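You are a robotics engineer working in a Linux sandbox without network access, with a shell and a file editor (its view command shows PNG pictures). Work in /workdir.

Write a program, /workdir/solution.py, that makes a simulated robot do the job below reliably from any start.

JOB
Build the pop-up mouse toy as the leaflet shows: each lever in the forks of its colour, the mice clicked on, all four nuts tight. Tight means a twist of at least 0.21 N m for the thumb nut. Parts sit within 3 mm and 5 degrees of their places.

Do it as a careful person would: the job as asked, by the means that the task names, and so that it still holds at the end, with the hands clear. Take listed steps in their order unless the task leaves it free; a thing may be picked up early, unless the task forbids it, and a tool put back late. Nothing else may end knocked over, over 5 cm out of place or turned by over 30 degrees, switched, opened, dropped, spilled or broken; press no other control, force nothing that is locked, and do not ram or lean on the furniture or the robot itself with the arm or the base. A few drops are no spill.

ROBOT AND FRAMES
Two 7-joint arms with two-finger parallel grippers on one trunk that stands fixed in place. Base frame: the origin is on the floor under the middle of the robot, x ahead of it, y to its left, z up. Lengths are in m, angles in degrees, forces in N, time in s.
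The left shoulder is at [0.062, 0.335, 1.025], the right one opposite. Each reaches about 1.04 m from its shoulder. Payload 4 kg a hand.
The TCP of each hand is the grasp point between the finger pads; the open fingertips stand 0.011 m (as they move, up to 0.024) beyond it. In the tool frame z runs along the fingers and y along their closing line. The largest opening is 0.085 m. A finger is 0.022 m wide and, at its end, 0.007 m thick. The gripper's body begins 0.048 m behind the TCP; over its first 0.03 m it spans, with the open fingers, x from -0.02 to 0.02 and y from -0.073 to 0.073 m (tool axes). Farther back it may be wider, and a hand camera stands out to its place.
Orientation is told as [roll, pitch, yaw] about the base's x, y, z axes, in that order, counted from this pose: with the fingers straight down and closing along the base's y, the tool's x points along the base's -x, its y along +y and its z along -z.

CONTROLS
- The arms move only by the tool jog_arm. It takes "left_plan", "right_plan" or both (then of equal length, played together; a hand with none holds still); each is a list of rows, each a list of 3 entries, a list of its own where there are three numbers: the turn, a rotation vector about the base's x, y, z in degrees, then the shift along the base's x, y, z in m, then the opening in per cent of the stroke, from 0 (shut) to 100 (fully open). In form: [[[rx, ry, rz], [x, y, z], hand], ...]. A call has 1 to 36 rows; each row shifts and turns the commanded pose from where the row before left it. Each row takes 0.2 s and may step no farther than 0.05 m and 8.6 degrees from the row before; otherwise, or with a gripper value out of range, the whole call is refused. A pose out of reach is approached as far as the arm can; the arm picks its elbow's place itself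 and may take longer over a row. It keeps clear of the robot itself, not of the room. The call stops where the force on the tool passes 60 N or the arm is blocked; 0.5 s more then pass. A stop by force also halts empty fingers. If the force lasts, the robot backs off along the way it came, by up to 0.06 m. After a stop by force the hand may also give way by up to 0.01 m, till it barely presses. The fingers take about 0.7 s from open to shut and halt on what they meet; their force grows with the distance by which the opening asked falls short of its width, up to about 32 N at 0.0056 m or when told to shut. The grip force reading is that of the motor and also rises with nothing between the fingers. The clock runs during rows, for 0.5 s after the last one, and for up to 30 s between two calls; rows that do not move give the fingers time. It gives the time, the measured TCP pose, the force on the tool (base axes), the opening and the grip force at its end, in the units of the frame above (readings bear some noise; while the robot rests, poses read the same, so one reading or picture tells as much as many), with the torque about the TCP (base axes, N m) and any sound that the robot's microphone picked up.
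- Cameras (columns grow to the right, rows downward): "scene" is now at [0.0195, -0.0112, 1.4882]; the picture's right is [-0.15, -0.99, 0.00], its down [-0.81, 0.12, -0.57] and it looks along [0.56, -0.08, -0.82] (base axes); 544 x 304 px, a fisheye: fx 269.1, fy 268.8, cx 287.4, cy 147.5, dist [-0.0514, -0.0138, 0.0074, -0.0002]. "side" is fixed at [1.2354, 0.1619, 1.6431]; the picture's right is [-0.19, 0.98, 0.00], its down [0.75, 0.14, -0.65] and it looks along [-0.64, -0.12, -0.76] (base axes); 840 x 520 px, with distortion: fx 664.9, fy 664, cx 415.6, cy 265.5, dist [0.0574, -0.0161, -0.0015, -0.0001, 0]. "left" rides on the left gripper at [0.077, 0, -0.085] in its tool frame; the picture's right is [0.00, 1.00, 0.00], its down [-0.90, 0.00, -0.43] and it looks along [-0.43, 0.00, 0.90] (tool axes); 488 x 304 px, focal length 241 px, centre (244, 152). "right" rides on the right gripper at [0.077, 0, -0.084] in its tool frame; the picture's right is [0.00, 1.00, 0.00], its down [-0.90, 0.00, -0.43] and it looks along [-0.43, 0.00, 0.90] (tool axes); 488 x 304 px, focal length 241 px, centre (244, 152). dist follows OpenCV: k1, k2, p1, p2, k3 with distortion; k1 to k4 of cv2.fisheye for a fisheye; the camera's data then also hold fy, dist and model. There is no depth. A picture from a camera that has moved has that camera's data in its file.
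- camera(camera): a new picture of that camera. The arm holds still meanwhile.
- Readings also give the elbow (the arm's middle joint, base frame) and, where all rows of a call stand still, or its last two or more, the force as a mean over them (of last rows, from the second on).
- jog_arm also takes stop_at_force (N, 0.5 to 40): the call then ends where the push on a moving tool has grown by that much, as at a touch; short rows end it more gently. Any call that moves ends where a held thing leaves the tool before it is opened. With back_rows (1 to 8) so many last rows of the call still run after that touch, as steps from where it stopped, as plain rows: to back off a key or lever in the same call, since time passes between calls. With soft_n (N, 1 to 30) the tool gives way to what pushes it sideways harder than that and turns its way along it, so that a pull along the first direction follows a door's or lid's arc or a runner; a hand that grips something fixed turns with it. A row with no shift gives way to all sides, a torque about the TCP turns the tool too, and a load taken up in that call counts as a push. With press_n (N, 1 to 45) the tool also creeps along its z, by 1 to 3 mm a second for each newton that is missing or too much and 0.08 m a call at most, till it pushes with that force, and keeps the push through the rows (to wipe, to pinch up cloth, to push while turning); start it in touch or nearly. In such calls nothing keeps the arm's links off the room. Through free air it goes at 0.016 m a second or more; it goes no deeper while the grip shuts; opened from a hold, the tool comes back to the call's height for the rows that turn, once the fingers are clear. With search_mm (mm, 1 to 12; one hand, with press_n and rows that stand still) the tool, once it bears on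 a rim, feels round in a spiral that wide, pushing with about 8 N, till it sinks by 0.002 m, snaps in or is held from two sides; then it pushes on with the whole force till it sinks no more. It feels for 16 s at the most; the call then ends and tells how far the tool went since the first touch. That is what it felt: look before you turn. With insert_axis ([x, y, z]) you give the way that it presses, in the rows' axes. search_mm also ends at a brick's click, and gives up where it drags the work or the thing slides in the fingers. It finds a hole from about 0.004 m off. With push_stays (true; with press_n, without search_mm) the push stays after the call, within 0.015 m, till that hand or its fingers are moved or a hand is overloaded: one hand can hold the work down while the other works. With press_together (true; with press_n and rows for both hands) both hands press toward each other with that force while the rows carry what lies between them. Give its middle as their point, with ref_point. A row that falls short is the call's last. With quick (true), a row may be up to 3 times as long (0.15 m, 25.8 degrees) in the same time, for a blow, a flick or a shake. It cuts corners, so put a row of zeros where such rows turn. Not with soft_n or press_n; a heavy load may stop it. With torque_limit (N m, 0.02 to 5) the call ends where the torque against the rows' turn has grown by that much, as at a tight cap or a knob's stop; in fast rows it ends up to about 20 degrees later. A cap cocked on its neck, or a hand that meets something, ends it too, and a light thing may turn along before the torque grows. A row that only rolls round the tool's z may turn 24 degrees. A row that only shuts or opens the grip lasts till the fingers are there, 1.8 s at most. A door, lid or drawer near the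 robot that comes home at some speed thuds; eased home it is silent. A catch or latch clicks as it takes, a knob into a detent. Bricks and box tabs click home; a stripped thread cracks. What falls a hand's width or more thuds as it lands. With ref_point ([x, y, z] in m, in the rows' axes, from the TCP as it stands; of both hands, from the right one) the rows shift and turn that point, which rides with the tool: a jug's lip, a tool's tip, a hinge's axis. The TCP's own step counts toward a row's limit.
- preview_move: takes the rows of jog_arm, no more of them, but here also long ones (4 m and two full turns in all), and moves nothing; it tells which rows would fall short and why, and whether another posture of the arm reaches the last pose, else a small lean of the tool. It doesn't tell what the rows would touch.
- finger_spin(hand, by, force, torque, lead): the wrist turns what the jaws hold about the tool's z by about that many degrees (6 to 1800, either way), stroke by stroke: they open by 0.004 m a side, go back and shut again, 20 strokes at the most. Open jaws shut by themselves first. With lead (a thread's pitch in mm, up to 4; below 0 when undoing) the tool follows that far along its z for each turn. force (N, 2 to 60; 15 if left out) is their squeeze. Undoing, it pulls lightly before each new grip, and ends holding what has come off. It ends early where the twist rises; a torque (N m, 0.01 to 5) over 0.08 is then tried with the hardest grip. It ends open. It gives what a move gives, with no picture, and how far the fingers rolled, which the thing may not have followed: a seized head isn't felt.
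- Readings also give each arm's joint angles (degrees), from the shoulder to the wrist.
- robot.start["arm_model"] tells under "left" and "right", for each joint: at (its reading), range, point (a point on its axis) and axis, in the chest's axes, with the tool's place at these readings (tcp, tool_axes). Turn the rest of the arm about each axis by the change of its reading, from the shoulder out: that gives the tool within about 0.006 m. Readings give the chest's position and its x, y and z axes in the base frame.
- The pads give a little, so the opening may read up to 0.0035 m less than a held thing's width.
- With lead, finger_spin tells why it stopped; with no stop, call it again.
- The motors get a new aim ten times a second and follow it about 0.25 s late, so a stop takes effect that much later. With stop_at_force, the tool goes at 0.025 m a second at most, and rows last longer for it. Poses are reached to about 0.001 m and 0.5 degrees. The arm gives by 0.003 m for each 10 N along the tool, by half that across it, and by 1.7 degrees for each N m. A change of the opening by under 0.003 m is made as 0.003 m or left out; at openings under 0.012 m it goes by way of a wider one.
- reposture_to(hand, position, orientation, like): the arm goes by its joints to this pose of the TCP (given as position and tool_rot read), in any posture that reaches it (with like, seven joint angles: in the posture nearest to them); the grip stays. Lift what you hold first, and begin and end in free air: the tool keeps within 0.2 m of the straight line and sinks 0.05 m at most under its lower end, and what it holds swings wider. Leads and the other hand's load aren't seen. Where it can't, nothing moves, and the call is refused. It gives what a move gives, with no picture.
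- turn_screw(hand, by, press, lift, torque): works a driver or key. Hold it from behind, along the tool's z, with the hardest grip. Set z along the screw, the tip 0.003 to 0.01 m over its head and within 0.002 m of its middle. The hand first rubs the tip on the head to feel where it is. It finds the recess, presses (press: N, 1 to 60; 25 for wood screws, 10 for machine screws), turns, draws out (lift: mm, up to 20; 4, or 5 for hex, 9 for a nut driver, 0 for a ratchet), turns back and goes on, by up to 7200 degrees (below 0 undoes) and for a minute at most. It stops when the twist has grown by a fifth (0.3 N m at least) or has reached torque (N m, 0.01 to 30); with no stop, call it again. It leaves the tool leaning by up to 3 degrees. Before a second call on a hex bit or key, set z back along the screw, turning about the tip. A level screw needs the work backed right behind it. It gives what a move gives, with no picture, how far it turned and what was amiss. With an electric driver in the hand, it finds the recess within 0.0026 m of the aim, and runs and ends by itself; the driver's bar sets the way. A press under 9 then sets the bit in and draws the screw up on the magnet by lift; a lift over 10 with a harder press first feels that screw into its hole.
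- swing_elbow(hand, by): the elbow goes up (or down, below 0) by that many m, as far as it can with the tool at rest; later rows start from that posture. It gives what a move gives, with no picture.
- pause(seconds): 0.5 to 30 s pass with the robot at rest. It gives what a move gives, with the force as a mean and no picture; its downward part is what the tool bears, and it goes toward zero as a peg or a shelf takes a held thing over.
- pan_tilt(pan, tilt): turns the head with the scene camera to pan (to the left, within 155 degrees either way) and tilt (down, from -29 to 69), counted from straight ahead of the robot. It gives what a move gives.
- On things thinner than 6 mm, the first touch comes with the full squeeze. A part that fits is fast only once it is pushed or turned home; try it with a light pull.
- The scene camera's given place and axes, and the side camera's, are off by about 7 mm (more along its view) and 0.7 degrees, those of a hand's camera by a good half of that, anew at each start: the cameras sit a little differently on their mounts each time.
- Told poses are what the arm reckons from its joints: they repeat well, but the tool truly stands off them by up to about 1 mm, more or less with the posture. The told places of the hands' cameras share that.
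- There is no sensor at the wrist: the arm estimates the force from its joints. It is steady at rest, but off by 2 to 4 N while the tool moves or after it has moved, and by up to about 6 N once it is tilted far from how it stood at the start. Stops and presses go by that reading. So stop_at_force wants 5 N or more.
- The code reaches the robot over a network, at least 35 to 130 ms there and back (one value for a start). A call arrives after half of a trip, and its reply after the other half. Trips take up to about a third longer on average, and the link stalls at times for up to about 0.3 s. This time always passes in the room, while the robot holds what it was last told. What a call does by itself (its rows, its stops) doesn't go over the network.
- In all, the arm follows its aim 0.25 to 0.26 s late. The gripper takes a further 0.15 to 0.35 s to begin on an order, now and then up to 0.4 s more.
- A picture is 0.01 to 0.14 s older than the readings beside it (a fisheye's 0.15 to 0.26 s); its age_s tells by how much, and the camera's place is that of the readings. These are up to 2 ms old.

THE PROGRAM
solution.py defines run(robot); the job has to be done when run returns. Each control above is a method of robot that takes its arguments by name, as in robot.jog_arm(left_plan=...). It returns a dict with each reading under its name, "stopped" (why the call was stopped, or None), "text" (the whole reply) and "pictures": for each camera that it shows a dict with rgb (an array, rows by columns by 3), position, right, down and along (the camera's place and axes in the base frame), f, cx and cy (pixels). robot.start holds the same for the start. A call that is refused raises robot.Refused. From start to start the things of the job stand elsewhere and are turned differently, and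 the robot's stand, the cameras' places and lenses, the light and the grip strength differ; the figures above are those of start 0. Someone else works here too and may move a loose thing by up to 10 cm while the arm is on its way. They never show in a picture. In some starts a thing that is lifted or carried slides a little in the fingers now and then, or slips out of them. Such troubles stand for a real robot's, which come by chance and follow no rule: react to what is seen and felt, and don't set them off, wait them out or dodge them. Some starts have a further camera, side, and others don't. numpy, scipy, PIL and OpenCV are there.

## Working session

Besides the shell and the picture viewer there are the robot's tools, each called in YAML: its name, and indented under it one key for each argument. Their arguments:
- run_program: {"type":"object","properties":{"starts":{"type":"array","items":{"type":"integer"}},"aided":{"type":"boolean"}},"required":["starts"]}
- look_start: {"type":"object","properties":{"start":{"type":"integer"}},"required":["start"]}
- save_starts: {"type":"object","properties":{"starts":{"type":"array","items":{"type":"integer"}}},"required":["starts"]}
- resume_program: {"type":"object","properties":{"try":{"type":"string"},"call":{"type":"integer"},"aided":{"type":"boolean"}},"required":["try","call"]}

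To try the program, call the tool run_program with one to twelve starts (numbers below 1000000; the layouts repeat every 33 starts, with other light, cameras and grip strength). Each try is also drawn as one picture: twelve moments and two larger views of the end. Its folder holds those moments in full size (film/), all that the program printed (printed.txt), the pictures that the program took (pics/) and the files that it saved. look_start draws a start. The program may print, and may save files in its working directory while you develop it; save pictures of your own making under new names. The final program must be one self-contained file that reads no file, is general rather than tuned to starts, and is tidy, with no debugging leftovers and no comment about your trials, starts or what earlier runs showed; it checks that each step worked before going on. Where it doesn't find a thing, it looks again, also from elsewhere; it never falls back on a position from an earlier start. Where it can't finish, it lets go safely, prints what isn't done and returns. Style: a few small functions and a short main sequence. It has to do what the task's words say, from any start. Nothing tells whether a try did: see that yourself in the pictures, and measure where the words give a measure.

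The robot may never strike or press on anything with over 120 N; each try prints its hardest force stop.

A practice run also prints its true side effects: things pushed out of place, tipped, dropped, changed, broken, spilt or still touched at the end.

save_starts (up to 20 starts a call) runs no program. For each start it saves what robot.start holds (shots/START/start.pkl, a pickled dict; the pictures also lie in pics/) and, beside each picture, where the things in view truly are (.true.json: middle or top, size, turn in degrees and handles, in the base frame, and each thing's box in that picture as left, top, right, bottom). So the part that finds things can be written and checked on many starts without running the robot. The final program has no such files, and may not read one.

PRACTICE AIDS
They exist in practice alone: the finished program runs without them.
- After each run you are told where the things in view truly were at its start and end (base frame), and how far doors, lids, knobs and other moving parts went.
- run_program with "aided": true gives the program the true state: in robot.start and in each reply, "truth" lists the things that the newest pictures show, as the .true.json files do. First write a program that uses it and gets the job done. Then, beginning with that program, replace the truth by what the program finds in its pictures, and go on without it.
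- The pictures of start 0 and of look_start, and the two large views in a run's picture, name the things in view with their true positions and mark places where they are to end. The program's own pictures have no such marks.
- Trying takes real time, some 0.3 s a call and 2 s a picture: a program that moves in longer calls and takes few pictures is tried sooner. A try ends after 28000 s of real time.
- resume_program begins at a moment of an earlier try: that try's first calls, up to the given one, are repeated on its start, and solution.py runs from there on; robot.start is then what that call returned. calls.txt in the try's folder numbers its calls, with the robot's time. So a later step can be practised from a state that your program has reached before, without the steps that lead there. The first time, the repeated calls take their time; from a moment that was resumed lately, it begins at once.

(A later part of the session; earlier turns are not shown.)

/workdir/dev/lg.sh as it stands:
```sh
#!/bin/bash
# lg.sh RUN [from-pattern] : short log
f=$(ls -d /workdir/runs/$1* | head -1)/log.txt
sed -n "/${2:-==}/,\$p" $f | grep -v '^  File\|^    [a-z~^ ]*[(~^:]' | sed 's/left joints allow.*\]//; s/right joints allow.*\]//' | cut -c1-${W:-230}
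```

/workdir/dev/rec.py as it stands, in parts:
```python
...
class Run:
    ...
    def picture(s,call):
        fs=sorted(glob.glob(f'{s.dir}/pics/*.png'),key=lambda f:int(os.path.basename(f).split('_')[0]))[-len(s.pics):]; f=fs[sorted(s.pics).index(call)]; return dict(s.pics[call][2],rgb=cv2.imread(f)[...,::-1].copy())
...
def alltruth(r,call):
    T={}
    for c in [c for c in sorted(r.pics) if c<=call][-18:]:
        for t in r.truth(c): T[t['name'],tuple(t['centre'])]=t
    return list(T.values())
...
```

```bash
cd /workdir && cat src/g_job.py
```

```text
# ---------------------------------------------------------------- looking closely
def levelled(T):
    return pose(T[:3, 3], z=heading(T[:3, 0]))


def see_base(bench, view):
    """Finds the base anew in a close view."""
    guess = levelled(bench.base.pose)
    guess[2, 3] = TABLE
    guesses = [turned(guess, UP * turn, view.tool[:3, 3]) for turn in (0, -2.5, 2.5)]
    for kind in bench.guises:
        others = [t for t in bench.screens(bench.base, view) if kind is BASE or t.kind is not BOARD]
        seen = settle(kind, guesses, [view], others, play=2, lift=0.4)
        if seen.score > SURE:
            return bench.set_base(seen.pose)
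    raise Mishap("the base has moved")


def see_stud(bench, arm, seat, view):
    """Places the base by the tip of one stud, since the board has play on them."""
    guess = bench.base.pose @ pose(seat.pose[:3, 3] * [1, 1, 0])
    seen = fit(STUD_TIP, guess, [view], (0.7, 0.7, 0.02, 0.02, 0.02, 0.02), [arm.held], (2, 1.5, 1.2))
    bench.set_base(shifted(bench.base.pose, (seen - guess)[:3, 3]))


def see_loose(bench, part, view):
    """A part as a close view shows it, set flat on its floor if it is near that."""
    kind, others = part.kind, bench.screens(part, view)
    floor, bottom = bench.floor(part.middle), part.cloud[:, 2].min()
    ground = np.r_[part.middle[:2], floor if bottom < floor + 7 * MM else bottom]
    guess = levelled(part.pose) if kind is SPACER and part.tilt < 25 else part.pose
    guesses = [[guess]] + [[kind.resting(T, ground) for T in turns] for turns in (STANDING, ON_FLANK, ON_NOSE) if kind is MOUSE]
    seen = max((settle(kind, poses, [view], others, lift=1) for poses in guesses), key=lambda thing: thing.score - thing.tilt / 1800)
    level = seen.tilt < 9 and kind not in LEVERS
    flat = kind.resting(levelled(seen.pose) if level else seen.pose, np.r_[seen.middle[:2], bench.floor(seen.middle)])
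    drop, sight = (moved(flat, kind.shape.middle) - seen.middle)[2], seen.middle - view.eye
    if abs(drop) > 5 * MM:
        return seen
    flat = fit(kind.shape, shifted(flat, sight * [1, 1, 0] * drop / sight[2]), [view], (3, 3, 0.1, 0.3, 0.3, 5), others, (2, 1.5, 1.2))
    return Thing(kind, flat, seen.score)


def see_fitted(bench, part, seat, view):
    """A part on its seat: quite home, unless a higher or crooked pose fits the view clearly better."""
    see_base(bench, view)
    kind, home, others = part.kind, nearest(seat_poses(bench, seat), part.pose), bench.screens(part, view)
    snug = settle(kind, [home], [view], others, play=0.8, lift=0.05, tilt=1.5 if kind is MOUSE else 0.3)
    guesses = [shifted(home, UP * k * seat.entry) for k in (0, 0.5, 1)]
    proud = settle(kind, guesses, [view], others, play=1.2, lift=1.5, tilt=4 if kind in LEVERS else 1)
    return snug if snug.score > proud.score - 0.05 else proud


def see_part(bench, part, view):
    seat = seat_of(bench, part)
    seen = see_fitted(bench, part, seat, view) if seat else see_loose(bench, part, view)
    if seen.score < SURE:
        part.fast = False
        bench.mirages += [] if seat else [part.middle]
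        raise Mishap(f"the {part.kind.name} is not where it was")
    part.pose = seen.pose


def see_around(bench, part, view):
    """Places what lies beside a part by the same view, since the grip depends on the gaps between them."""
    for thing in bench.trays + bench.loose:
        if thing is not part and thing.distance(part.cloud).min() < 0.025 and not seat_of(bench, thing):
            seen = settle(thing.kind, [thing.pose], [view], bench.screens(thing, view), lift=1, tilt=0.2)
            if seen.score > 0.62 and thing.distance(seen.cloud).max() < 0.008:
                thing.pose = seen.pose


def see_held(arm, view):
    """Measures how the part sits in the fingers: as it was gripped, unless another pose fits the view clearly better."""
    def seen(T, pitch):
        T = fit(part.shape, T, [view], (1, 0.5, 1, pitch / 2, pitch, 4 if part.kind is MOUSE else 0.7), about=about, axes=tool[:3, :3])
        return Thing(part.kind, T, likeness(part.shape, T, [view])[0])

    part, tool = arm.held, arm.tool
    about = moved(tool, mm(0, 0, 18))
    spins = (0, -10, 10, -20, 20, -30, 30) if part.kind is MOUSE else (0,)
    starts = [shifted(turned(part.pose @ pose(z=spin), tool[:3, 1] * pitch, about), -UP * sag * MM)
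              for sag, pitch, spin in product((0, 3, 6), (0, -6, 6), spins)]
    kept, slid = seen(part.pose, 0.4), max((seen(T, 1.5) for T in starts), key=lambda thing: thing.score)
    doubt = 0.03 + 3 * norm(slid.middle - kept.middle)
    held = kept if kept.score > slid.score - doubt else slid
    if held.score < 0.8 * SURE:
        raise Mishap(f"the {part.kind.name} sits askew in the fingers")
    part.pose, arm.hold = held.pose, inv(held.pose) @ tool


def see_mounted(bench, part, seat, view):
    """Measures how a part lies in the play of its seat."""
    local = inv(bench.base.pose) @ part.pose
    guess = bench.base.pose @ pose(np.r_[local[:2, 3], seat.pose[2, 3]], z=heading(local[:3, 0]))
    part.pose = fit(part.shape, guess, [view], (1, 1, 0.02, 0.02, 0.02, 2), bench.screens(part, view), (2, 1.5, 1.2), axes=guess[:3, :3])


# ---------------------------------------------------------------- taking and setting down
def perch(bench, arm, T):
    """A pose over T from which the open hand can look without touching anything."""
    obstacles = bench.obstacles()
    for height in np.arange(0.05, 0.15, 0.01):
        P = arm.raised(T, height)
        if bench.clearance(P, 85, obstacles) > 0.012 - 1e-6 or height > 0.135:
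            return P


def elbow_room(bench, part, T, width):
    """The opening with which the fingers pass a part and keep off its neighbours."""
    obstacles = bench.obstacles(part)
    room = min(bench.clearance(T, width + 6, obstacles), 3 * MM) - 0.3 * MM
    openings = range(width + 6, width + (7 if part is bench.base else 15), 2)
    return max(opening for opening in openings if bench.clearance(T, opening, obstacles) > room)


def approach(bench, part, *wishes):
    """Looks at a part from over the place of the grip, until the planned move holds good."""
    move = bench.plan(part, *wishes)
    for looks in range(4):
        arm, aimed = move.arm, move.pick
        bench.use(arm)
        arm.opening = 85
        bench.shunned.append(aimed)
        arm.travel(perch(bench, arm, aimed))
        bench.shunned.pop()
        if looks < 3:
            view = arm.look()
            see_part(bench, part, view)
            see_around(bench, part, view)
            move = bench.plan(part, *wishes)
        if move.arm is arm and norm((move.pick - aimed)[:3, 3]) < 0.025 and norm(turn_between(aimed, move.pick)) < 35:
            return move


def descend(bench, arm, part, T, opening):
    """Brings the fingers down beside a part."""
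    bench.shunned.append(T)
    arm.opening = opening
    arm.move(arm.raised(T, max((arm.aim - T)[2, 3], 0.03)), rest=3)
    arm.move(shifted(T, UP * 0.025), step=0.02)
    if arm.move(T, step=0.004, stop_at_force=7):
        if arm.over(T) > 3 * MM:
            raise Mishap(f"the fingers met something beside the {part.kind.name}")
        arm.rise(1.5 * MM)


def grip(bench, arm, part, T, width):
    arm.width = width
    descend(bench, arm, part, T, elbow_room(bench, part, T, width))
    arm.set_opening(0)
    if not -5 < arm.gap - width < 3.5:
        raise Mishap(f"the fingers missed the {part.kind.name}")
    bench.shunned.pop()


def nudge(bench, arm, part, move):
    descend(bench, arm, part, move.pick, 0)
    arm.move(move.put, step=0.003, stop_at_force=7)
    arm.move(shifted(arm.aim, 3 * MM * unit((move.pick - move.put)[:3, 3])))
    arm.rise(0.035)
    part.pose = move.target


def carry(arm, T):
    arm.travel(T)
    if arm.gap < arm.width - 6:
        raise Mishap(f"the {arm.held.kind.name} slipped out")


def let_go(bench, arm):
    part, arm.held = arm.held, None
    arm.set_opening(elbow_room(bench, part, arm.tool, arm.width))
    back = arm.aim @ pose(mm(0, 0, -12))
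    arm.follow([[back], [arm.raised(back, 0.023)]], step=0.012, rest=1)


def set_down(bench, arm, target, T):
    """Sets the held part on a free spot, with the tool near T."""
    part = arm.held
    T = shifted(T, UP * (bench.floor(target[:3, 3]) + 0.3 * MM - arm.lowest(T, arm.width + 4)))
    carry(arm, arm.raised(T, 0.03))
    if arm.move(T, step=0.003, stop_at_force=6):
        arm.rise(1 * MM)
    let_go(bench, arm)
    if angle(target[:3, 2], UP) < 20:
        part.pose = target


def fetch(bench, part, *wishes):
    """Takes a part with a hold that suits a goal; first frees it, or changes the hold on the table, if need be."""
    for _ in range(7):
        move = approach(bench, part, *wishes)
        arm = move.arm
        if not move.width:
            nudge(bench, arm, part, move)
            continue
        grip(bench, arm, part, move.pick, move.width)
        arm.held, arm.hold, arm.origin, arm.clicked = part, inv(move.held) @ move.pick, move.pick, False
        if move.final:
            return move
        set_down(bench, arm, move.target, move.put)
    raise Mishap(f"the {part.kind.name} does not come right")


def put_aside(bench, part):
    move = fetch(bench, part)
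    set_down(bench, move.arm, move.target, move.put)
    if part.tilt > 20:
        raise Mishap(f"the {part.kind.name} has been tipped over and is to be found anew")


# ---------------------------------------------------------------- the steps of the leaflet
TORQUE = 0.36  # N m, for the nuts
FEELERS = [moved(turn, mm(r, 0, 0)) for r, step in ((0, 360), (1.1, 60), (2.1, 30), (3.1, 30)) for turn in circle(step)]


def nearest(poses, T):
    return min(poses, key=lambda P: norm(P - T))


def seat_poses(bench, seat):
    place = bench.seated[seat.on].pose @ inv(seat.on.pose) if seat.on in bench.seated else bench.base.pose
    return [place @ seat.pose @ turn for turn in seat.turns]


def misfit(bench, part, seat):
    """How far a part is from its seat: across and up (m), and turned (degrees)."""
    off = inv(nearest(seat_poses(bench, seat), part.pose)) @ part.pose
    lean = angle(off[:3, 2], UP)
    return norm(off[:2, 3]), off[2, 3], min(lean, 180 - lean) if seat.kind in (SPACER, NUT) else norm(turn_between(np.eye(4), off))


def seat_of(bench, part):
    """The free seat on which a part is already, if not yet home."""
    for seat in SEATS:
        if seat.kind is part.kind and seat not in bench.seated and part.tilt < 25:
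            across, up, _ = misfit(bench, part, seat)
            if across < (0.015 if part.fast else 0.006) and -0.007 < up < seat.entry + 0.004:
                return seat


def make_room(bench):
    """Clears the toy's ground, and draws the base near enough for the hands to stand upright over its studs."""
    def reached(shift):
        def easy(seat, arms):
            tools = np.array([shifted(T, shift + UP * seat.entry) for T in seat_poses(bench, seat)])[:, None] @ seat.kind.tools
            tools = tools[angle(tools[..., :3, 2], -UP) < 3]
            return min(arm.effort(tools, 0.035).min() for arm in arms) < 1.8
        return bench.seated or all(easy(seat, bench.arms) for seat in STEPS[4]) and easy(LID, bench.arms[1:])

    shifts = [mm(-x, 0, 0) for x in (0, *range(10, 190, 5))]
    bench.slide = next((shift for shift in shifts if reached(shift + mm(8, 0, 0) * shift.any())), shifts[-1])
    for part in sorted(bench.loose, key=lambda part: -part.middle[2]):
        near = bench.site().query(part.cloud[:, :2])[0].min() < (0.004 if part.kind in LEVERS else 0.018)
        behind = moved(inv(bench.base.pose), part.middle)[0] > 0.07 and bench.slide[0] < -0.02
        if near and not behind and part.kind is not BOARD and not seat_of(bench, part):
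            put_aside(bench, part)
    if bench.slide.any():
        draw_base(bench)


def draw_base(bench):
    move = bench.plan(bench.base, [shifted(bench.base.pose, bench.slide)], direct=True)
    arm, hold = move.arm, inv(bench.base.pose) @ move.pick
    bench.use(arm)
    arm.opening = 85
    arm.travel(arm.aloft(move.pick))
    see_base(bench, arm.look())
    grip(bench, arm, bench.base, bench.base.pose @ hold, move.width)
    arm.move(shifted(arm.aim, bench.slide), step=0.008, rest=1, loaded=True)
    arm.move(arm.tool, rest=1, loaded=True)
    bench.set_base(levelled(arm.tool @ inv(hold)))
    arm.set_opening(move.width + 6)
    arm.move(arm.aloft(arm.aim), step=0.02)
    arm.set_opening(85)
    see_base(bench, arm.look())
    bench.slide = np.zeros(3)


def line_up(bench, arm, seat, target):
    """Brings the held part over its seat by sight; gives the tool's pose for the seated part."""
    carry(arm, arm.aloft(shifted(target @ arm.hold, UP * seat.hover)))
    for _ in range(3):
        view = arm.look()
        see_held(arm, view)
        see_base(bench, view)
        if seat.on:
            see_mounted(bench, bench.seated[seat.on], seat.on, view)
        if seat.kind is NUT:
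            see_stud(bench, arm, seat, view)
        T = nearest(seat_poses(bench, seat), target) @ arm.hold
        hover = shifted(T, UP * seat.hover)
        if norm((hover - arm.tool)[:3, 3]) < 0.012:
            break
        if arm.move(hover, step=0.02, rest=1):
            raise Mishap(f"the {seat.name} was lost over its seat")
    return T


def lower(arm, seat, T):
    """Lowers the held part into its seat; where it catches at the mouth, feels round for the way in."""
    heights = [seat.entry] * 2
    for offset in FEELERS:
        arm.move(shifted(T, offset + UP * (seat.entry + 0.004)), step=0.01, rest=1)
        arm.move(shifted(T, offset + UP * max(seat.entry - 0.02, -2 * MM)), step=0.0015, stop_at_force=6)
        if arm.gap < arm.width - 6:
            raise Mishap(f"the {seat.name} slipped out")
        if arm.over(T) < seat.bite + min(sorted(heights)[-2] - seat.entry, 2.5 * MM):  # the part may hang lower than it seemed
            return shifted(T, offset)
        heights.append(arm.over(T))
    raise Mishap(f"the {seat.name} does not go in")


def slide_home(bench, arm, seat, T):
    """Slides a part down its seat; where it sticks, a little aside and harder."""
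    for force, offset, turn in zip(range(7, 22), FEELERS, cycle((0, 0.3, -0.3, 0))):
        if arm.over(T) > 2 * MM:
            aside = shifted(turned(T, UP * turn, T[:3, 3]), 0.7 * offset)
            arm.move(shifted(aside, UP * (arm.over(T) + MM)))
            arm.move(shifted(aside, -UP * MM), step=0.003, stop_at_force=force)
    arm.move(arm.tool, loaded=True)
    let_go(bench, arm)


def click_home(bench, arm, seat, T):
    """Pushes a mouse on until it clicks; what the grip cannot push, the shut fingertips do."""
    part = arm.held
    arm.move(shifted(T, UP * arm.over(T)), step=0.002, rest=1)
    if not part.fast:
        arm.press(T, 35, 3 * MM)
    nose = moved(T @ inv(arm.hold), mm(0, 0, 27.5))
    let_go(bench, arm)
    if not part.fast and not arm.clicked:
        T = shifted(T, nose - moved(T, mm(0, 0, fingertip(0))))
        arm.set_opening(0)
        arm.move(shifted(T, UP * 0.012), step=0.01, rest=1)
        arm.press(T, 47, 4 * MM)
        part.fast = abs(arm.over(T)) < 2.5 * MM
        arm.rise(3 * MM)
        arm.set_opening(30)
        arm.rise(0.01)
    part.fast |= arm.clicked


def screw_home(bench, arm, seat, T):
    """Spins a nut down until it is tight. The strokes may drag the base a little."""
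    def spin(by, **limit):
        stopped = arm.call("finger_spin", hand=arm.side, by=by, lead=1.25 * np.sign(by), **limit)
        arm.aim = arm.tool
        return stopped or ""

    part, start = arm.held, arm.tool
    if part.fast:
        spin(-540)
    for _ in range(6):
        stopped = spin(1800, torque=TORQUE)
        if stopped:
            break
        if arm.over(T) < 2 * MM:
            arm.rise(2 * MM - arm.over(T))
    part.fast, arm.held = "torque" in stopped, None
    bench.set_base(shifted(bench.base.pose, (arm.tool - start)[:3, 3] * [1, 1, 0]))
    arm.set_opening(arm.width + 12)
    arm.rise(0.035)


def inspect(bench, arm, part, seat):
    """Looks at a part that was just fitted; tells whether it sits as it should."""
    part.pose = nearest(seat_poses(bench, seat), part.pose)
    arm.opening = 85
    arm.move(perch(bench, arm, shifted(arm.aim, -UP * 0.035)), rest=3)
    see_part(bench, part, arm.look())
    across, up, turn = misfit(bench, part, seat)
    return max(across, up) < 3 * MM and turn < 3.5 and (part.fast or part.kind not in (MOUSE, NUT))


def build(bench, seat, finish):
    """Brings a part of the right kind to a seat and fits it there."""
    parts = [part for part in bench.loose if part.kind is seat.kind]
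    if not parts:
        raise Mishap(f"no {seat.kind.name} is to be seen")
    part = min(parts, key=lambda part: norm(part.middle - moved(bench.base.pose, seat.pose[:3, 3])))
    if tumbled(part) or part.kind is MOUSE and part.tilt > 30:
        put_aside(bench, part)
    for _ in range(3):
        goals = seat_poses(bench, seat)
        mending = part.kind in (MOUSE, SPACER, NUT) and seat_of(bench, part) is seat
        if mending:
            part.pose = shifted(levelled(part.pose), UP * max(-misfit(bench, part, seat)[1], 0))
        move = fetch(bench, part, [nearest(goals, part.pose)] if mending else goals, seat.lean, mending)
        arm, T = move.arm, move.put
        if not mending:
            T = lower(arm, seat, line_up(bench, arm, seat, move.target))
        arm.origin = None
        finish(bench, arm, seat, T)
        if inspect(bench, arm, part, seat):
            bench.loose.remove(part)
            bench.seated[seat], bench.berth = part, BERTH
            return
    raise Mishap(f"the {seat.name} does not sit right")


def assemble(bench):
    make_room(bench)
    for step, finish in zip(STEPS, (slide_home, click_home, slide_home, slide_home, screw_home)):
        for seat in step:
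            if seat not in bench.seated:
                build(bench, seat, finish)


def clear_hands(bench):
    """Puts back what a hand still carries, and takes both hands home."""
    for arm in sorted(bench.arms, key=lambda arm: -norm(arm.aim - arm.home)):
        origin, arm.origin = arm.origin, None
        if arm.held and origin is not None and arm.gap > arm.width - 6:
            with suppress(Mishap):
                set_down(bench, arm, origin @ inv(arm.hold), origin)
        arm.held = None
        arm.set_opening(max(arm.opening, arm.gap + 6))
        arm.straighten()


def run(robot):
    bench, setbacks = Bench(robot), Counter()
    while len(bench.seated) < len(SEATS) and setbacks[len(bench.seated)] < 8:
        try:
            clear_hands(bench)
            bench.survey()
            assemble(bench)
        except (Mishap, robot.Refused, ValueError) as trouble:
            setbacks[len(bench.seated)] += 1
            print(f"Looking over the table again: {trouble}.")
    clear_hands(bench)
    undone = [seat.name for seat in SEATS if seat not in bench.seated]
    print("Not fitted: " + ", ".join(undone) if undone else "The toy is built.")
```

```bash
cd /workdir/dev && cat build.sh sh.sh hooks.py quick.py rec.py r2.py
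```

```text
#!/bin/bash
# build.sh [final | RUNDIR CALL] [extra.py]
cd /workdir; cat src/[a-z]_*.py > solution.py
if [ "$1" != final ]; then
  cat dev/hooks.py >> solution.py
  if [ -n "$2" ]; then python -c "
import pickle,base64,sys
rec,sts=pickle.load(open('$1/rec.pkl','rb')); lk={e[1]:e for e in rec if e[0]=='look'}
st=(*sts[$2],None) if $2 in sts else (lk[$2][5],None,(lk[$2][2],lk[$2][3],lk[$2][4],lk[$2][6],lk[$2][7]))
print('RESUME=',base64.b64encode(pickle.dumps(st)))" >> solution.py; else echo 'RESUME=None' >> solution.py; fi
  [ -n "$3" ] && cat $3 >> solution.py
fi
python -m py_compile solution.py && wc -l solution.py
#!/bin/bash
# sh.sh RUN [from] : log without the plain moves
W=400 /workdir/dev/lg.sh "$1" "${2:-==}" | sed 's/ q\[[^]]*\]//; s/ M\[[^]]*\]//; s/{.stop_at_force.: \([0-9]*\)}/f\1/; s/jog_ar //; s/; the commanded pose.*//' | grep -v '^    settle' | awk '!/^  #/ || /STOP|heard|REFUSED|finger/ || ENVIRON["A"]' | cut -c1-${W:-200}


# ======================= development hooks (not in the final program)
import pickle, base64, time, traceback, sys
import ctypes, glob, os
for _l in glob.glob(os.path.dirname(np.__file__) + '/../numpy.libs/*openblas*'): ctypes.CDLL(_l).scipy_openblas_set_num_threads64_(1)
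cv2.setNumThreads(1)
_LOG = open('log.txt', 'w'); _REC = []; _N = dict(call=0, pic=0, t=0.0, truth=None); _STATES = {}
_KINDS = {k.name: k for k in [BASE, *LEVERS, MOUSE, SPACER, BOARD, NUT, RACK, TRAY, LEAFLET]}
_SEATS = {s.name: s for st in STEPS for s in st}
def _log(*a): print(*a, file=_LOG, flush=True)
def _f(v, n=1): return '[' + ' '.join(f'{x:.{n}f}' for x in v) + ']'
def _six(T): return _f(np.r_[T[:3, 3] * 1000, Rotation.from_matrix(T[:3, :3]).as_euler('xyz', degrees=True)])
class _Proxy:
    def __init__(s, r): s.r = r; s.start = r.start; s.Refused = r.Refused
    def __getattr__(s, name):
        def f(**o):
            _N['call'] += 1
            try: r = getattr(s.r, name)(**o)
            except s.r.Refused as e: _log(f"  #{_N['call']} {name} REFUSED {e}"); raise
            _N['t'] = r.get('t', _N['t'])
            if name == 'camera':
                _N['pic'] += 1; _N['truth'] = r.get('truth'); _REC.append(('pic', _N['call'], {k: v for k, v in r['pictures'][o['camera']].items() if k != 'rgb'}, r.get('truth')))
                return r
            side = o.get('hand') or ('left' if 'left_plan' in o else 'right'); plan = o.get(side + '_plan')
            op = {k: v for k, v in o.items() if not k.endswith('_plan') and k not in ('hand', 'position', 'orientation', 'like')}
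            txt = ' | '.join(l for l in r['text'].split('\n') if l.strip() and not l.startswith(('left_', 'right_', 't:', 'chest', 'head', 'truth', 'stopped in', 'left joints', 'right joints')))[:400]
            _log(f"  #{_N['call']} t{_N['t']:.0f} {name[:6]} {side[0]} {len(plan) if plan else ''} {op or ''} p{_f(np.array(r[side+'_position'])*1000)} r{_f(r[side+'_tool_rot'])} F{_f(r[side+'_wrist_force'])} M{_f(r[side+'_moment'],2)} g{r[side+'_finger_gap']*1000:.1f} q{_f(r[side+'_joint angles'],0)} {('STOP ' + str(r['stopped']).replace(': the force on the tool changed by as much as was asked', ' touch').replace('stopped in ', '').split('; the commanded')[0]) if r['stopped'] else ''} {txt}")
            return r
        return f
def _snap(b):
    return dict(things=[(t.kind.name, t.pose.copy(), next((s.name for s, p in b.seated.items() if p is t), None)) for t in b.things],
                arms=[(a.fix, a.gains, a.aim.copy(), a.opening, a.reading if False else None) for a in b.arms], slide=b.slide.copy(), call=_N['call'])
def _restore(b, st, clutter=None):
    b.leaflet, b.trays, b.loose, b.seated = [], [], [], {}
    for n, T, seat in st['things']:
        t = Thing(_KINDS[n], T)
        if t.kind is LEAFLET: b.leaflet.append(t)
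        elif t.kind in (RACK, TRAY): b.trays.append(t)
        elif t.kind is BASE: b.base = t
        elif seat: b.seated[_SEATS[seat]] = t; t.fast = t.kind in (MOUSE, NUT)
        else: b.loose.append(t)
    for a, (fix, gains, aim, opening, _) in zip(b.arms, st['arms']): a.fix, a.gains, a.aim, a.opening = fix, gains, aim, opening
    b.slide = st['slide']; b.clutter = cKDTree(np.zeros((1, 3)) if clutter is None or not len(clutter) else clutter)
def _vs(thing):
    n = {'base': 'toy base', 'mouse': 'mouse head', 'spacer': 'wooden spacer', 'board': 'cheese board', 'nut': 'thumb nut'}.get(thing.kind.name, thing.kind.name.replace('lever', 'paddle lever'))
    c = [t for t in _N['truth'] or [] if t['name'] == n]
    if not c: return ''
    t = min(c, key=lambda t: norm(np.array(t['centre']) - thing.middle))
    return f"err{_f((thing.middle - t['centre']) * 1000)} yaw{wrap(heading(thing.pose[:3, 0]) - 90 - t['yaw']):.1f} tilt {angle(thing.pose[:3, 2], UP):.1f}/{t['tilt']}"
_B = [None]
def _wrap(name, before=None, after=None, owner=None):
    f = getattr(owner, name) if owner else globals()[name]
    def g(*a, **k):
        x = before(*a, **k) if before else None; t0 = time.process_time()
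        try: r = f(*a, **k)
        except Mishap as e: _log(f'!! {name}: {type(e).__name__} {e}'); raise
        if after: after(r, x, time.process_time() - t0, *a, **k)
        return r
    setattr(owner, name, g) if owner else globals().__setitem__(name, g)
def _d(A, B): return f"d{_f((B - A)[:3, 3] * 1000)}{_f(turn_between(A, B))}"
_wrap('__init__', after=lambda r, x, dt, b, robot: _B.__setitem__(0, b), owner=Bench)
_wrap('look', after=lambda v, x, dt, a: _REC.append(('look', _N['call'], a.side, a.tool, a.gap, _snap(_B[0]), a.held and _B[0].things.index(a.held), a.hold)), owner=Arm)
_wrap('view', after=lambda v, x, dt, a, p, tool: _REC.append(('view', _N['call'], a.side, tool, a.gap, v.frame, a.gains, list(p['position']))), owner=Arm)
_wrap('survey', before=lambda b: _log('== survey'), after=lambda r, x, dt, b: _log(f'survey {dt:.0f}s', '; '.join(f'{t.kind.name} {t.score:.2f} {_six(t.pose)}' for t in b.things)), owner=Bench)
_wrap('plan', after=lambda m, x, dt, b, part, *a, **k: _log(f"plan {dt:.1f}s {part.kind.name} {m.arm.side} w{m.width} pick {_six(m.pick)} lean {angle(m.pick[:3,2],-UP):.0f} put {_six(m.put)} lean {angle(m.put[:3,2],-UP):.0f} final {m.final}"), owner=Bench)
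_wrap('settle', after=lambda r, x, dt, kind, g, views, *a, **k: len(views) == 1 and _log(f'    settle {kind.name} {r.score:.2f} {dt:.1f}s'))
_wrap('see_base', before=lambda b, v: b.base.pose, after=lambda r, x, dt, b, v: _log(f'see_base {_six(b.base.pose)} {_d(x, b.base.pose)} {_vs(b.base)}'))
_wrap('see_part', before=lambda b, p, v: p.pose, after=lambda r, x, dt, b, p, v: _log(f'see_part {p.kind.name} {_six(p.pose)} {_d(x, p.pose)} {_vs(p)}'))
_wrap('see_around', before=lambda b, p, v: [(t, t.pose) for t in b.things], after=lambda r, x, dt, b, p, v: _log(f'see_around {dt:.1f}s', *[f'{t.kind.name} {_d(T, t.pose)}' for t, T in x if T is not t.pose]))
_wrap('see_held', before=lambda a, v: a.held.pose, after=lambda r, x, dt, a, v: _log(f'see_held {_six(a.held.pose)} {_d(x, a.held.pose)} score {likeness(a.held.shape, a.held.pose, [v])[0]:.2f} {_vs(a.held)}'))
_wrap('see_stud', before=lambda b, *a: b.base.pose, after=lambda r, x, dt, b, *a: _log(f'see_stud {_d(x, b.base.pose)}'))
_wrap('misfit', after=lambda r, x, dt, b, p, s: sys._getframe(2).f_code.co_name == 'inspect' and _log(f'misfit {s.name} {_six(inv(b.base.pose @ s.pose) @ p.pose)} across {r[0]*1000:.1f} up {r[1]*1000:.1f} turn {r[2]:.1f} fast {p.fast} {_vs(p)}'))
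_wrap('inspect', after=lambda r, x, dt, b, a, p, s: _log(f'inspect {s.name} {r}'))
_wrap('see_mounted', after=lambda r, x, dt, b, p, s, v: _log(f'see_mounted {s.name} {_six(inv(b.base.pose @ s.pose) @ p.pose)} {_vs(p)}'))
_wrap('over', after=lambda r, x, dt, a, T: _N.get('over') != _N['call'] and (_N.__setitem__('over', _N['call']), sys._getframe(2).f_code.co_name != 'press' and _log(f'over {a.held and a.held.kind.name} {_f((a.tool - T)[:3, 3] * 1000)}')), owner=Arm)
def _mark(b, name):
    _STATES[_N['call']] = (_snap(b), b.clutter.data); _log(f"== {name} (state at call {_N['call']}, t{_N['t']:.0f})")
_wrap('build', before=lambda b, s, *a: _mark(b, s.name))
_wrap('make_room', before=lambda b: _mark(b, 'make_room'))
for _n in ('clear_hands', 'approach', 'nudge', 'grip', 'set_down', 'line_up', 'let_go', 'draw_base', 'lower', 'slide_home', 'click_home', 'screw_home'): _wrap(_n, before=lambda *a, _n=_n, **k: _log('-', _n))
_run = run
def run(robot):
    try:
        if RESUME:
            st, cl, lk = pickle.loads(base64.b64decode(RESUME)); _N['call'] = st['call']
            b = Bench(_Proxy(robot)); _restore(b, st, cl)
            rd = robot.pause(seconds=0.5); _N['call'] += 1
            for a in b.arms:
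                a.reading = rd
                if lk and a.side == lk[0] and lk[3] is not None: a.held, a.hold, a.width, a.origin = b.things[lk[3]], lk[4], round(lk[2]), None
            resume(b)
        else: _run(_Proxy(robot))
    except BaseException: _log(traceback.format_exc()); print(traceback.format_exc()[-200:])
    finally: pickle.dump((_REC, _STATES), open('rec.pkl', 'wb')); _log(f"END t{_N['t']:.0f} calls {_N['call']} pics {_N['pic']} cpu {time.process_time():.0f}")
def resume(bench):
    global Bench
    cls = Bench; Bench = lambda robot: bench
    ch, sv = clear_hands, cls.survey
    def once(b): globals()['clear_hands'] = ch
    def once2(): del bench.survey
    globals()['clear_hands'] = once; bench.survey = once2
    _run(bench.arms[0].robot)
MEASURE = True
_screw, _inspect = screw_home, inspect
def screw_home(bench, arm, seat, T):
    if MEASURE and seat is STEPS[4][0]:
        _screw(bench, arm, seat, T)
        arm.move(shifted(arm.aim, -UP * 0.035), step=0.01, rest=2); arm.set_opening(0); _log('MEASURE'); arm.follow([], rest=3, loaded=True)
        for k in range(10): arm.move(turned(arm.aim, -UP * 1.0, arm.aim[:3, 3]), rest=3, loaded=True)
        arm.move(arm.tool, rest=3, loaded=True); arm.set_opening(41); arm.rise(0.035); _log('MEASURED'); return
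    _log('- quick spin'); part = arm.held
    arm.call("finger_spin", hand=arm.side, by=360, lead=1.25); arm.aim = arm.tool; part.fast, arm.held = True, None
    arm.set_opening(arm.width + 12); arm.rise(0.035)
def inspect(bench, arm, part, seat):
    return _inspect(bench, arm, part, seat) or (seat.kind is NUT and seat_of(bench, part) is seat)
from lib import *
import lib
KINDS={k.name:k for k in [BASE,*LEVERS,MOUSE,SPACER,BOARD,NUT,RACK,TRAY,LEAFLET]}
SEAT={s.name:s for s in SEATS}
class R: start=pickle.load(open('/workdir/shots/0/start.pkl','rb'))
def rundir(r): return glob.glob(f'/workdir/runs/{r}')[0] if '_' in r else glob.glob(f'/workdir/runs/{int(r):03d}_*')[0]
def restore(st):
    b=Bench(R)
    for n,T,seat in st['things']:
        t=Thing(KINDS[n],T)
        if t.kind is LEAFLET: b.leaflet.append(t)
        elif t.kind in(RACK,TRAY): b.trays.append(t)
        elif t.kind is BASE: b.base=t
        elif seat: b.seated[SEAT[seat]]=t
        else: b.loose.append(t)
    for a,(fix,gains,aim,opening,_) in zip(b.arms,st['arms']): a.fix,a.gains,a.aim,a.opening=fix,gains,aim,opening
    for t in b.seated.values(): t.fast=t.kind in(MOUSE,NUT)
    b.slide=st['slide']; b.clutter=cKDTree(np.zeros((1,3))); return b
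class Run:
    def __init__(s,r):
        s.dir=rundir(r); s.rec,s.states=pickle.load(open(s.dir+'/rec.pkl','rb'))
        s.pics={e[1]:e for e in s.rec if e[0]=='pic'}; s.looks={e[1]:e for e in s.rec if e[0]=='look'}
    def picture(s,call):
        fs=sorted(glob.glob(f'{s.dir}/pics/*.png'),key=lambda f:int(os.path.basename(f).split('_')[0]))[-len(s.pics):]; f=fs[sorted(s.pics).index(call)]; return dict(s.pics[call][2],rgb=cv2.imread(f)[...,::-1].copy())
    def look(s,call):
        _,_,side,tool,gap,snap,held,hold=s.looks[call]; b=restore(snap); arm=b.arms[side=='right']
        rot=Rotation.from_matrix((tool@pose(y=180))[:3,:3]).as_euler('xyz',degrees=True)
        arm.reading={f'{side}_position':tool[:3,3],f'{side}_tool_rot':rot,f'{side}_finger_gap':gap/1000}
        if held is not None: arm.held,arm.hold=b.things[held],hold
        return b,arm,arm.view(s.picture(call),tool)
    def truth(s,call): return s.pics[call][3] or []
def main():
    # rec.py out run call... : overlays of the things as believed before each look
    r=Run(sys.argv[2]); ims=[]
    for c in map(int,sys.argv[3:]):
        b,arm,v=r.look(c); z=float(os.environ.get('Z',1.3))
        I=cv2.resize(v.rgb[...,::-1].astype(np.uint8),None,fx=z,fy=z,interpolation=cv2.INTER_CUBIC)
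        if not os.environ.get('RAW'):
          for t in b.things:
            if t.kind in(RACK,TRAY,LEAFLET): continue
            P,n=v.outline(t.shape,t.pose,b.screens(t,v)); q=v.project(P); way,w=v.nearest_edges(q,n,1.5) if len(q) else (np.zeros(0),np.zeros(0))
            for p,o in zip((q+.5)*z,(abs(way)<.8)&(w>.3)): cv2.circle(I,(int(p[0]),int(p[1])),0,(0,255,0) if o else (255,0,255),-1)
        cv2.putText(I,str(c),(3,14),0,.5,(0,0,255),1); ims.append(I)
    n=int(os.environ.get('C',2))
    while len(ims)%n and len(ims)>1: ims.append(np.zeros_like(ims[0]))
    cv2.imwrite(sys.argv[1],np.vstack([np.hstack(ims[i:i+n]) for i in range(0,len(ims),n)]))
def sweep_views(r,end):
    """The 18 views of the survey that ended at or before call `end`."""
    calls=[c for c in sorted(r.pics) if c<=end and c not in r.looks][-18:]; V=[]
    vs=[e for e in r.rec if e[0]=='view']
    for c in calls:
        p=r.picture(c); e=[e for e in vs if e[1]>=c and np.allclose(e[7],p['position'])][0]
        V.append(View(p,e[5],e[6],e[3],round(e[4])))
    return V
def offline_survey(r,call,before=None):
    b=restore(r.states[before or call][0]); V=sweep_views(r,call)
    b.arms[0].sweep=lambda s:V; b.arms[1].sweep=lambda s:[]; b.use=lambda a:0
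    b.survey(); return b,V
def alltruth(r,call):
    T={}
    for c in [c for c in sorted(r.pics) if c<=call][-18:]:
        for t in r.truth(c): T[t['name'],tuple(t['centre'])]=t
    return list(T.values())
def report(b,tr):
    o=[]
    for th in b.loose:
        t,d=tmatch(th.kind,th.middle,tr)
        o.append(f"{th.kind.name[:3]} {th.score:.2f}"+('?' if not t else (f" !{d*1000:.0f}mm" if d>.004 else '')+(f" !z{(th.middle[2]-t['centre'][2])*1000:.0f}" if abs(th.middle[2]-t['centre'][2])>.004 else '')+(f" !t{th.tilt:.0f}/{t['tilt']}" if abs(th.tilt-t['tilt'])>6 else f" t{th.tilt:.0f}"*int(th.tilt>10))))
    return '; '.join(o)
if __name__=='__main__': main()
from rec import *
cv2.setNumThreads(1)
r=Run(sys.argv[1])
for call in map(int,sys.argv[2:]):
  t0=time.process_time(); b=Bench(R) if call<50 else restore(r.states[call][0]); V=sweep_views(r,call)
  b.arms[0].sweep=lambda s:V; b.arms[1].sweep=lambda s:[]; b.use=lambda a:0; b.survey()
  print(call,f'{time.process_time()-t0:.0f}s',report(b,alltruth(r,call)),flush=True)
  for p in b.loose:
    if tumbled(p):
        print(six(p.pose),roll_of(p)); t0=time.time(); m=b.plan(p); print(m.arm.side,m.width,six(m.pick),six(m.put),six(m.target),time.time()-t0)
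```

```bash
cd /workdir/dev && export OMP_NUM_THREADS=1 OPENBLAS_NUM_THREADS=1 && A=1 W=260 ./sh.sh 021_start143 "== cheese" | head -40; python -c "
from rec import *
r=Run('021_start143')
for t in alltruth(r,465):
    if 'board' in t['name'] or 'base' in t['name'] or 'tray' in t['name']: print({k:v for k,v in t.items() if k!='box'})
print([c for c in sorted(r.pics) if 415<c<470])
"
```

```text
== cheese board (state at call 414, t781)
- approach
plan 0.0s board right w33 pick [652.9 -322.5 794.8 -179.8 -0.2 89.9] lean 0 put [601.1 -22.7 843.6 -179.8 0.1 70.5] lean 0 final True
  #415 t785 r 14  p[652.8 -322.8 844.7] r[-0.3 0.4 -90.4] F[-0.6 -1.5 -2.9] g85.1  
see_part board [684.9 -346.0 770.8 -0.2 0.2 -0.2] d[0.7 -0.6 0.5][-0.5 -0.0 -0.1] err[-0.1 -1.0 -0.2] yaw-0.2 tilt 0.3/0
see_around 0.1s spacer tray d[-0.2 -0.7 -0.7][-0.3 -0.2 0.1]
plan 0.0s board right w33 pick [653.6 -322.8 795.0 -179.8 0.2 89.8] lean 0 put [601.1 -22.7 843.6 -179.8 0.1 70.5] lean 0 final True
- grip
  #417 t787 r 4  p[653.8 -322.6 844.6] r[-0.3 -0.1 -90.4] F[-1.6 -0.5 -1.6] g47.2  
  #418 t788 r 2  p[654.1 -322.7 820.1] r[-0.2 -0.6 -89.9] F[-1.7 -1.7 -0.6] g47.2  
  #419 t790 r 8 f7 p[653.4 -323.1 794.8] r[-0.3 -0.3 -90.2] F[-2.2 0.8 -0.8] g47.2  
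  #420 t792 r 3  p[653.5 -323.2 795.2] r[-0.2 -0.2 -90.2] F[-2.2 1.0 -0.1] g33.3  
- line_up
  #421 t794 r 11  p[600.8 -22.0 884.3] r[-0.2 -0.5 -109.5] F[-0.4 1.4 -2.6] g0.0 STOP row 10 (right hand): the held thing left the tool 
!! line_up: Mishap stopped in row 10 (right hand): the held thing left the tool
!! build: Mishap stopped in row 10 (right hand): the held thing left the tool
- clear_hands
  #422 t796 r 3  p[601.3 -21.8 884.4] r[-0.2 -0.5 -109.6] F[-1.4 -1.1 -2.8] g6.1  
  #423 t797 r 1  p[601.3 -21.8 884.5] r[-0.2 -0.5 -109.6] F[-1.3 -1.1 -2.9] g6.1  
  #424 t800 repost r   p[399.4 -560.3 999.8] r[-0.1 0.2 154.8] F[-0.8 0.7 -1.9] g6.1  
  #425 t801 l 3  p[399.8 560.2 999.8] r[0.4 -0.2 -155.1] F[-1.7 0.0 2.4] g85.1  
  #426 t802 l 1  p[399.8 560.2 999.8] r[0.4 -0.2 -155.1] F[-1.7 0.0 2.4] g85.1  
  #427 t802 repost l   p[399.9 559.9 999.8] r[-0.1 0.0 -155.1] F[-0.9 -0.6 2.9] g85.1  
== survey
  #428 t807 l 18  p[710.3 50.2 970.3] r[0.2 25.1 -179.9] F[0.2 -0.5 -0.1] g85.1  
  #430 t809 l 8  p[709.8 249.9 970.5] r[0.3 25.1 -179.9] F[0.3 2.0 -0.6] g85.1  
  #432 t811 l 8  p[709.8 450.3 969.6] r[0.0 25.0 -179.9] F[0.3 -0.6 0.4] g85.1  
  #434 t813 l 7  p[549.9 450.3 970.6] r[0.0 25.1 -179.9] F[-0.2 1.2 0.5] g85.1  
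  #436 t816 l 8  p[549.9 249.9 970.0] r[-0.1 25.0 -180.0] F[0.5 1.3 1.2] g85.1  
  #438 t818 l 8  p[550.2 49.8 969.9] r[0.0 25.1 -179.9] F[0.2 0.4 1.7] g85.1  
  #440 t820 l 7  p[390.4 50.1 969.5] r[0.0 25.1 -179.9] F[-0.2 -0.7 0.4] g85.1  
  #442 t822 l 8  p[389.6 249.9 970.0] r[0.0 25.1 -180.0] F[0.5 -0.6 0.9] g85.1  
  #444 t825 l 8  p[389.8 449.7 970.0] r[0.0 25.0 -179.9] F[0.3 0.4 0.4] g85.1  
  #446 t828 l 8  p[400.4 560.5 999.9] r[0.1 -0.4 -155.0] F[-0.8 0.5 0.3] g85.1  
  #447 t833 r 16  p[710.4 -149.2 970.1] r[0.3 24.7 -179.8] F[0.9 -0.9 -2.4] g85.1  
  #449 t835 r 8  p[710.2 -350.2 970.5] r[0.3 24.8 -179.9] F[-2.3 -0.2 -3.6] g85.1  
  #451 t837 r 8  p[710.3 -550.0 969.7] r[0.0 24.8 -180.0] F[-1.3 1.0 -4.1] g85.1  
  #453 t840 r 7  p[550.3 -549.9 969.8] r[0.0 25.0 -179.9] F[-0.8 0.4 -0.3] g85.1  
  #455 t842 r 8  p[550.2 -349.8 970.4] r[0.0 25.1 -179.9] F[-0.2 -2.3 -3.6] g85.1  
  #457 t844 r 8  p[549.9 -150.2 970.2] r[0.0 25.1 -179.9] F[-0.6 -1.7 -0.2] g85.1  
{'name': 'toy base', 'centre': [0.607, -0.049, 0.795], 'size': [0.24, 0.138, 0.09], 'yaw': -110.0, 'tilt': 0, 'foot_top_z': [0.75, 0.84]}
{'name': 'cheese board', 'centre': [0.631, -0.147, 0.796], 'size': [0.24, 0.096, 0.008], 'yaw': -123.0, 'tilt': 48, 'foot_top_z': [0.75, 0.842]}
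[416, 429, 431, 433, 435, 437, 439, 441, 443, 445, 448, 450, 452, 454, 456, 458, 460, 462, 464, 469]
```

```bash
cd /workdir && ls runs/021_start143 runs/021_start143/film; cat runs/021_start143/printed.txt | head -30
```

```text
runs/021_start143:
calls.txt
film
film.png
log.txt
pics
printed.txt
rec.pkl
solution.py

runs/021_start143/film:
00_0s.png
01_44s.png
02_106s.png
03_154s.png
04_225s.png
05_324s.png
06_503s.png
07_696s.png
08_932s.png
09_1100s.png
10_1307s.png
11_1484s.png
Looking over the table again: the mouse is not where it was.
Looking over the table again: stopped in row 10 (right hand): the held thing left the tool; the commanded pose is now the measured one.
Looking over the table again: the board is not where it was.
Looking over the table again: no board is to be seen.
Looking over the table again: no board is to be seen.
Looking over the table again: no board is to be seen.
Looking over the table again: no board is to be seen.
Looking over the table again: the board is not where it was.
Looking over the table again: no board is to be seen.
Not fitted: cheese board, rear left nut, rear right nut, front left nut, front right nut
```

```bash
cd /workdir/dev && export OMP_NUM_THREADS=1 OPENBLAS_NUM_THREADS=1 && python -c "
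from rec import *
r=Run('021_start143')
ims=[cv2.resize(r.picture(c)['rgb'][...,::-1],None,fx=1.5,fy=1.5,interpolation=cv2.INTER_CUBIC) for c in (448,458,456,439)]
cv2.imwrite('/tmp/o.png',np.vstack([np.hstack(ims[:2]),np.hstack(ims[2:])]))
"; grep -c "held thing left" ../runs/0*/log.txt | grep -v ":0"; for f in ../runs/0*/log.txt; do awk -v f=$f '/^== /{s=$0} /^  #.*held thing left/{print f, s}' $f; done | cut -c1-120
```

```text
../runs/016_start132/log.txt:3
../runs/016_start133/log.txt:1
../runs/016_start134/log.txt:3
../runs/016_start135/log.txt:1
../runs/016_start136/log.txt:6
../runs/017_start132/log.txt:3
../runs/017_start134/log.txt:6
../runs/018_start138/log.txt:9
../runs/019_start152/log.txt:3
../runs/019_start161/log.txt:3
../runs/021_start141/log.txt:6
../runs/021_start143/log.txt:3
../runs/021_start154/log.txt:3
../runs/016_start132/log.txt == rear right nut (state at call 711, t1658)
../runs/016_start133/log.txt == mouse on the red lever (state at call 222, t467)
../runs/016_start134/log.txt == green lever (state at call 60, t126)
../runs/016_start135/log.txt == mouse on the white lever (state at call 414, t874)
../runs/016_start136/log.txt == mouse on the blue lever (state at call 211, t453)
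../runs/016_start136/log.txt == mouse on the white lever (state at call 258, t545)
../runs/016_start136/log.txt == mouse on the white lever (state at call 309, t628)
../runs/016_start136/log.txt == mouse on the white lever (state at call 309, t628)
../runs/017_start132/log.txt == mouse on the white lever (state at call 447, t864)
../runs/017_start134/log.txt == mouse on the green lever (state at call 398, t798)
../runs/017_start134/log.txt == mouse on the green lever (state at call 449, t910)
../runs/018_start138/log.txt == red lever (state at call 90, t205)
../runs/018_start138/log.txt == white lever (state at call 205, t436)
../runs/018_start138/log.txt == rear right spacer (state at call 469, t929)
../runs/019_start152/log.txt == mouse on the green lever (state at call 186, t419)
../runs/019_start161/log.txt == blue lever (state at call 156, t359)
../runs/021_start141/log.txt == cheese board (state at call 444, t759)
../runs/021_start141/log.txt == cheese board (state at call 495, t830)
../runs/021_start143/log.txt == cheese board (state at call 414, t781)
../runs/021_start154/log.txt == front right nut (state at call 494, t1370)
```

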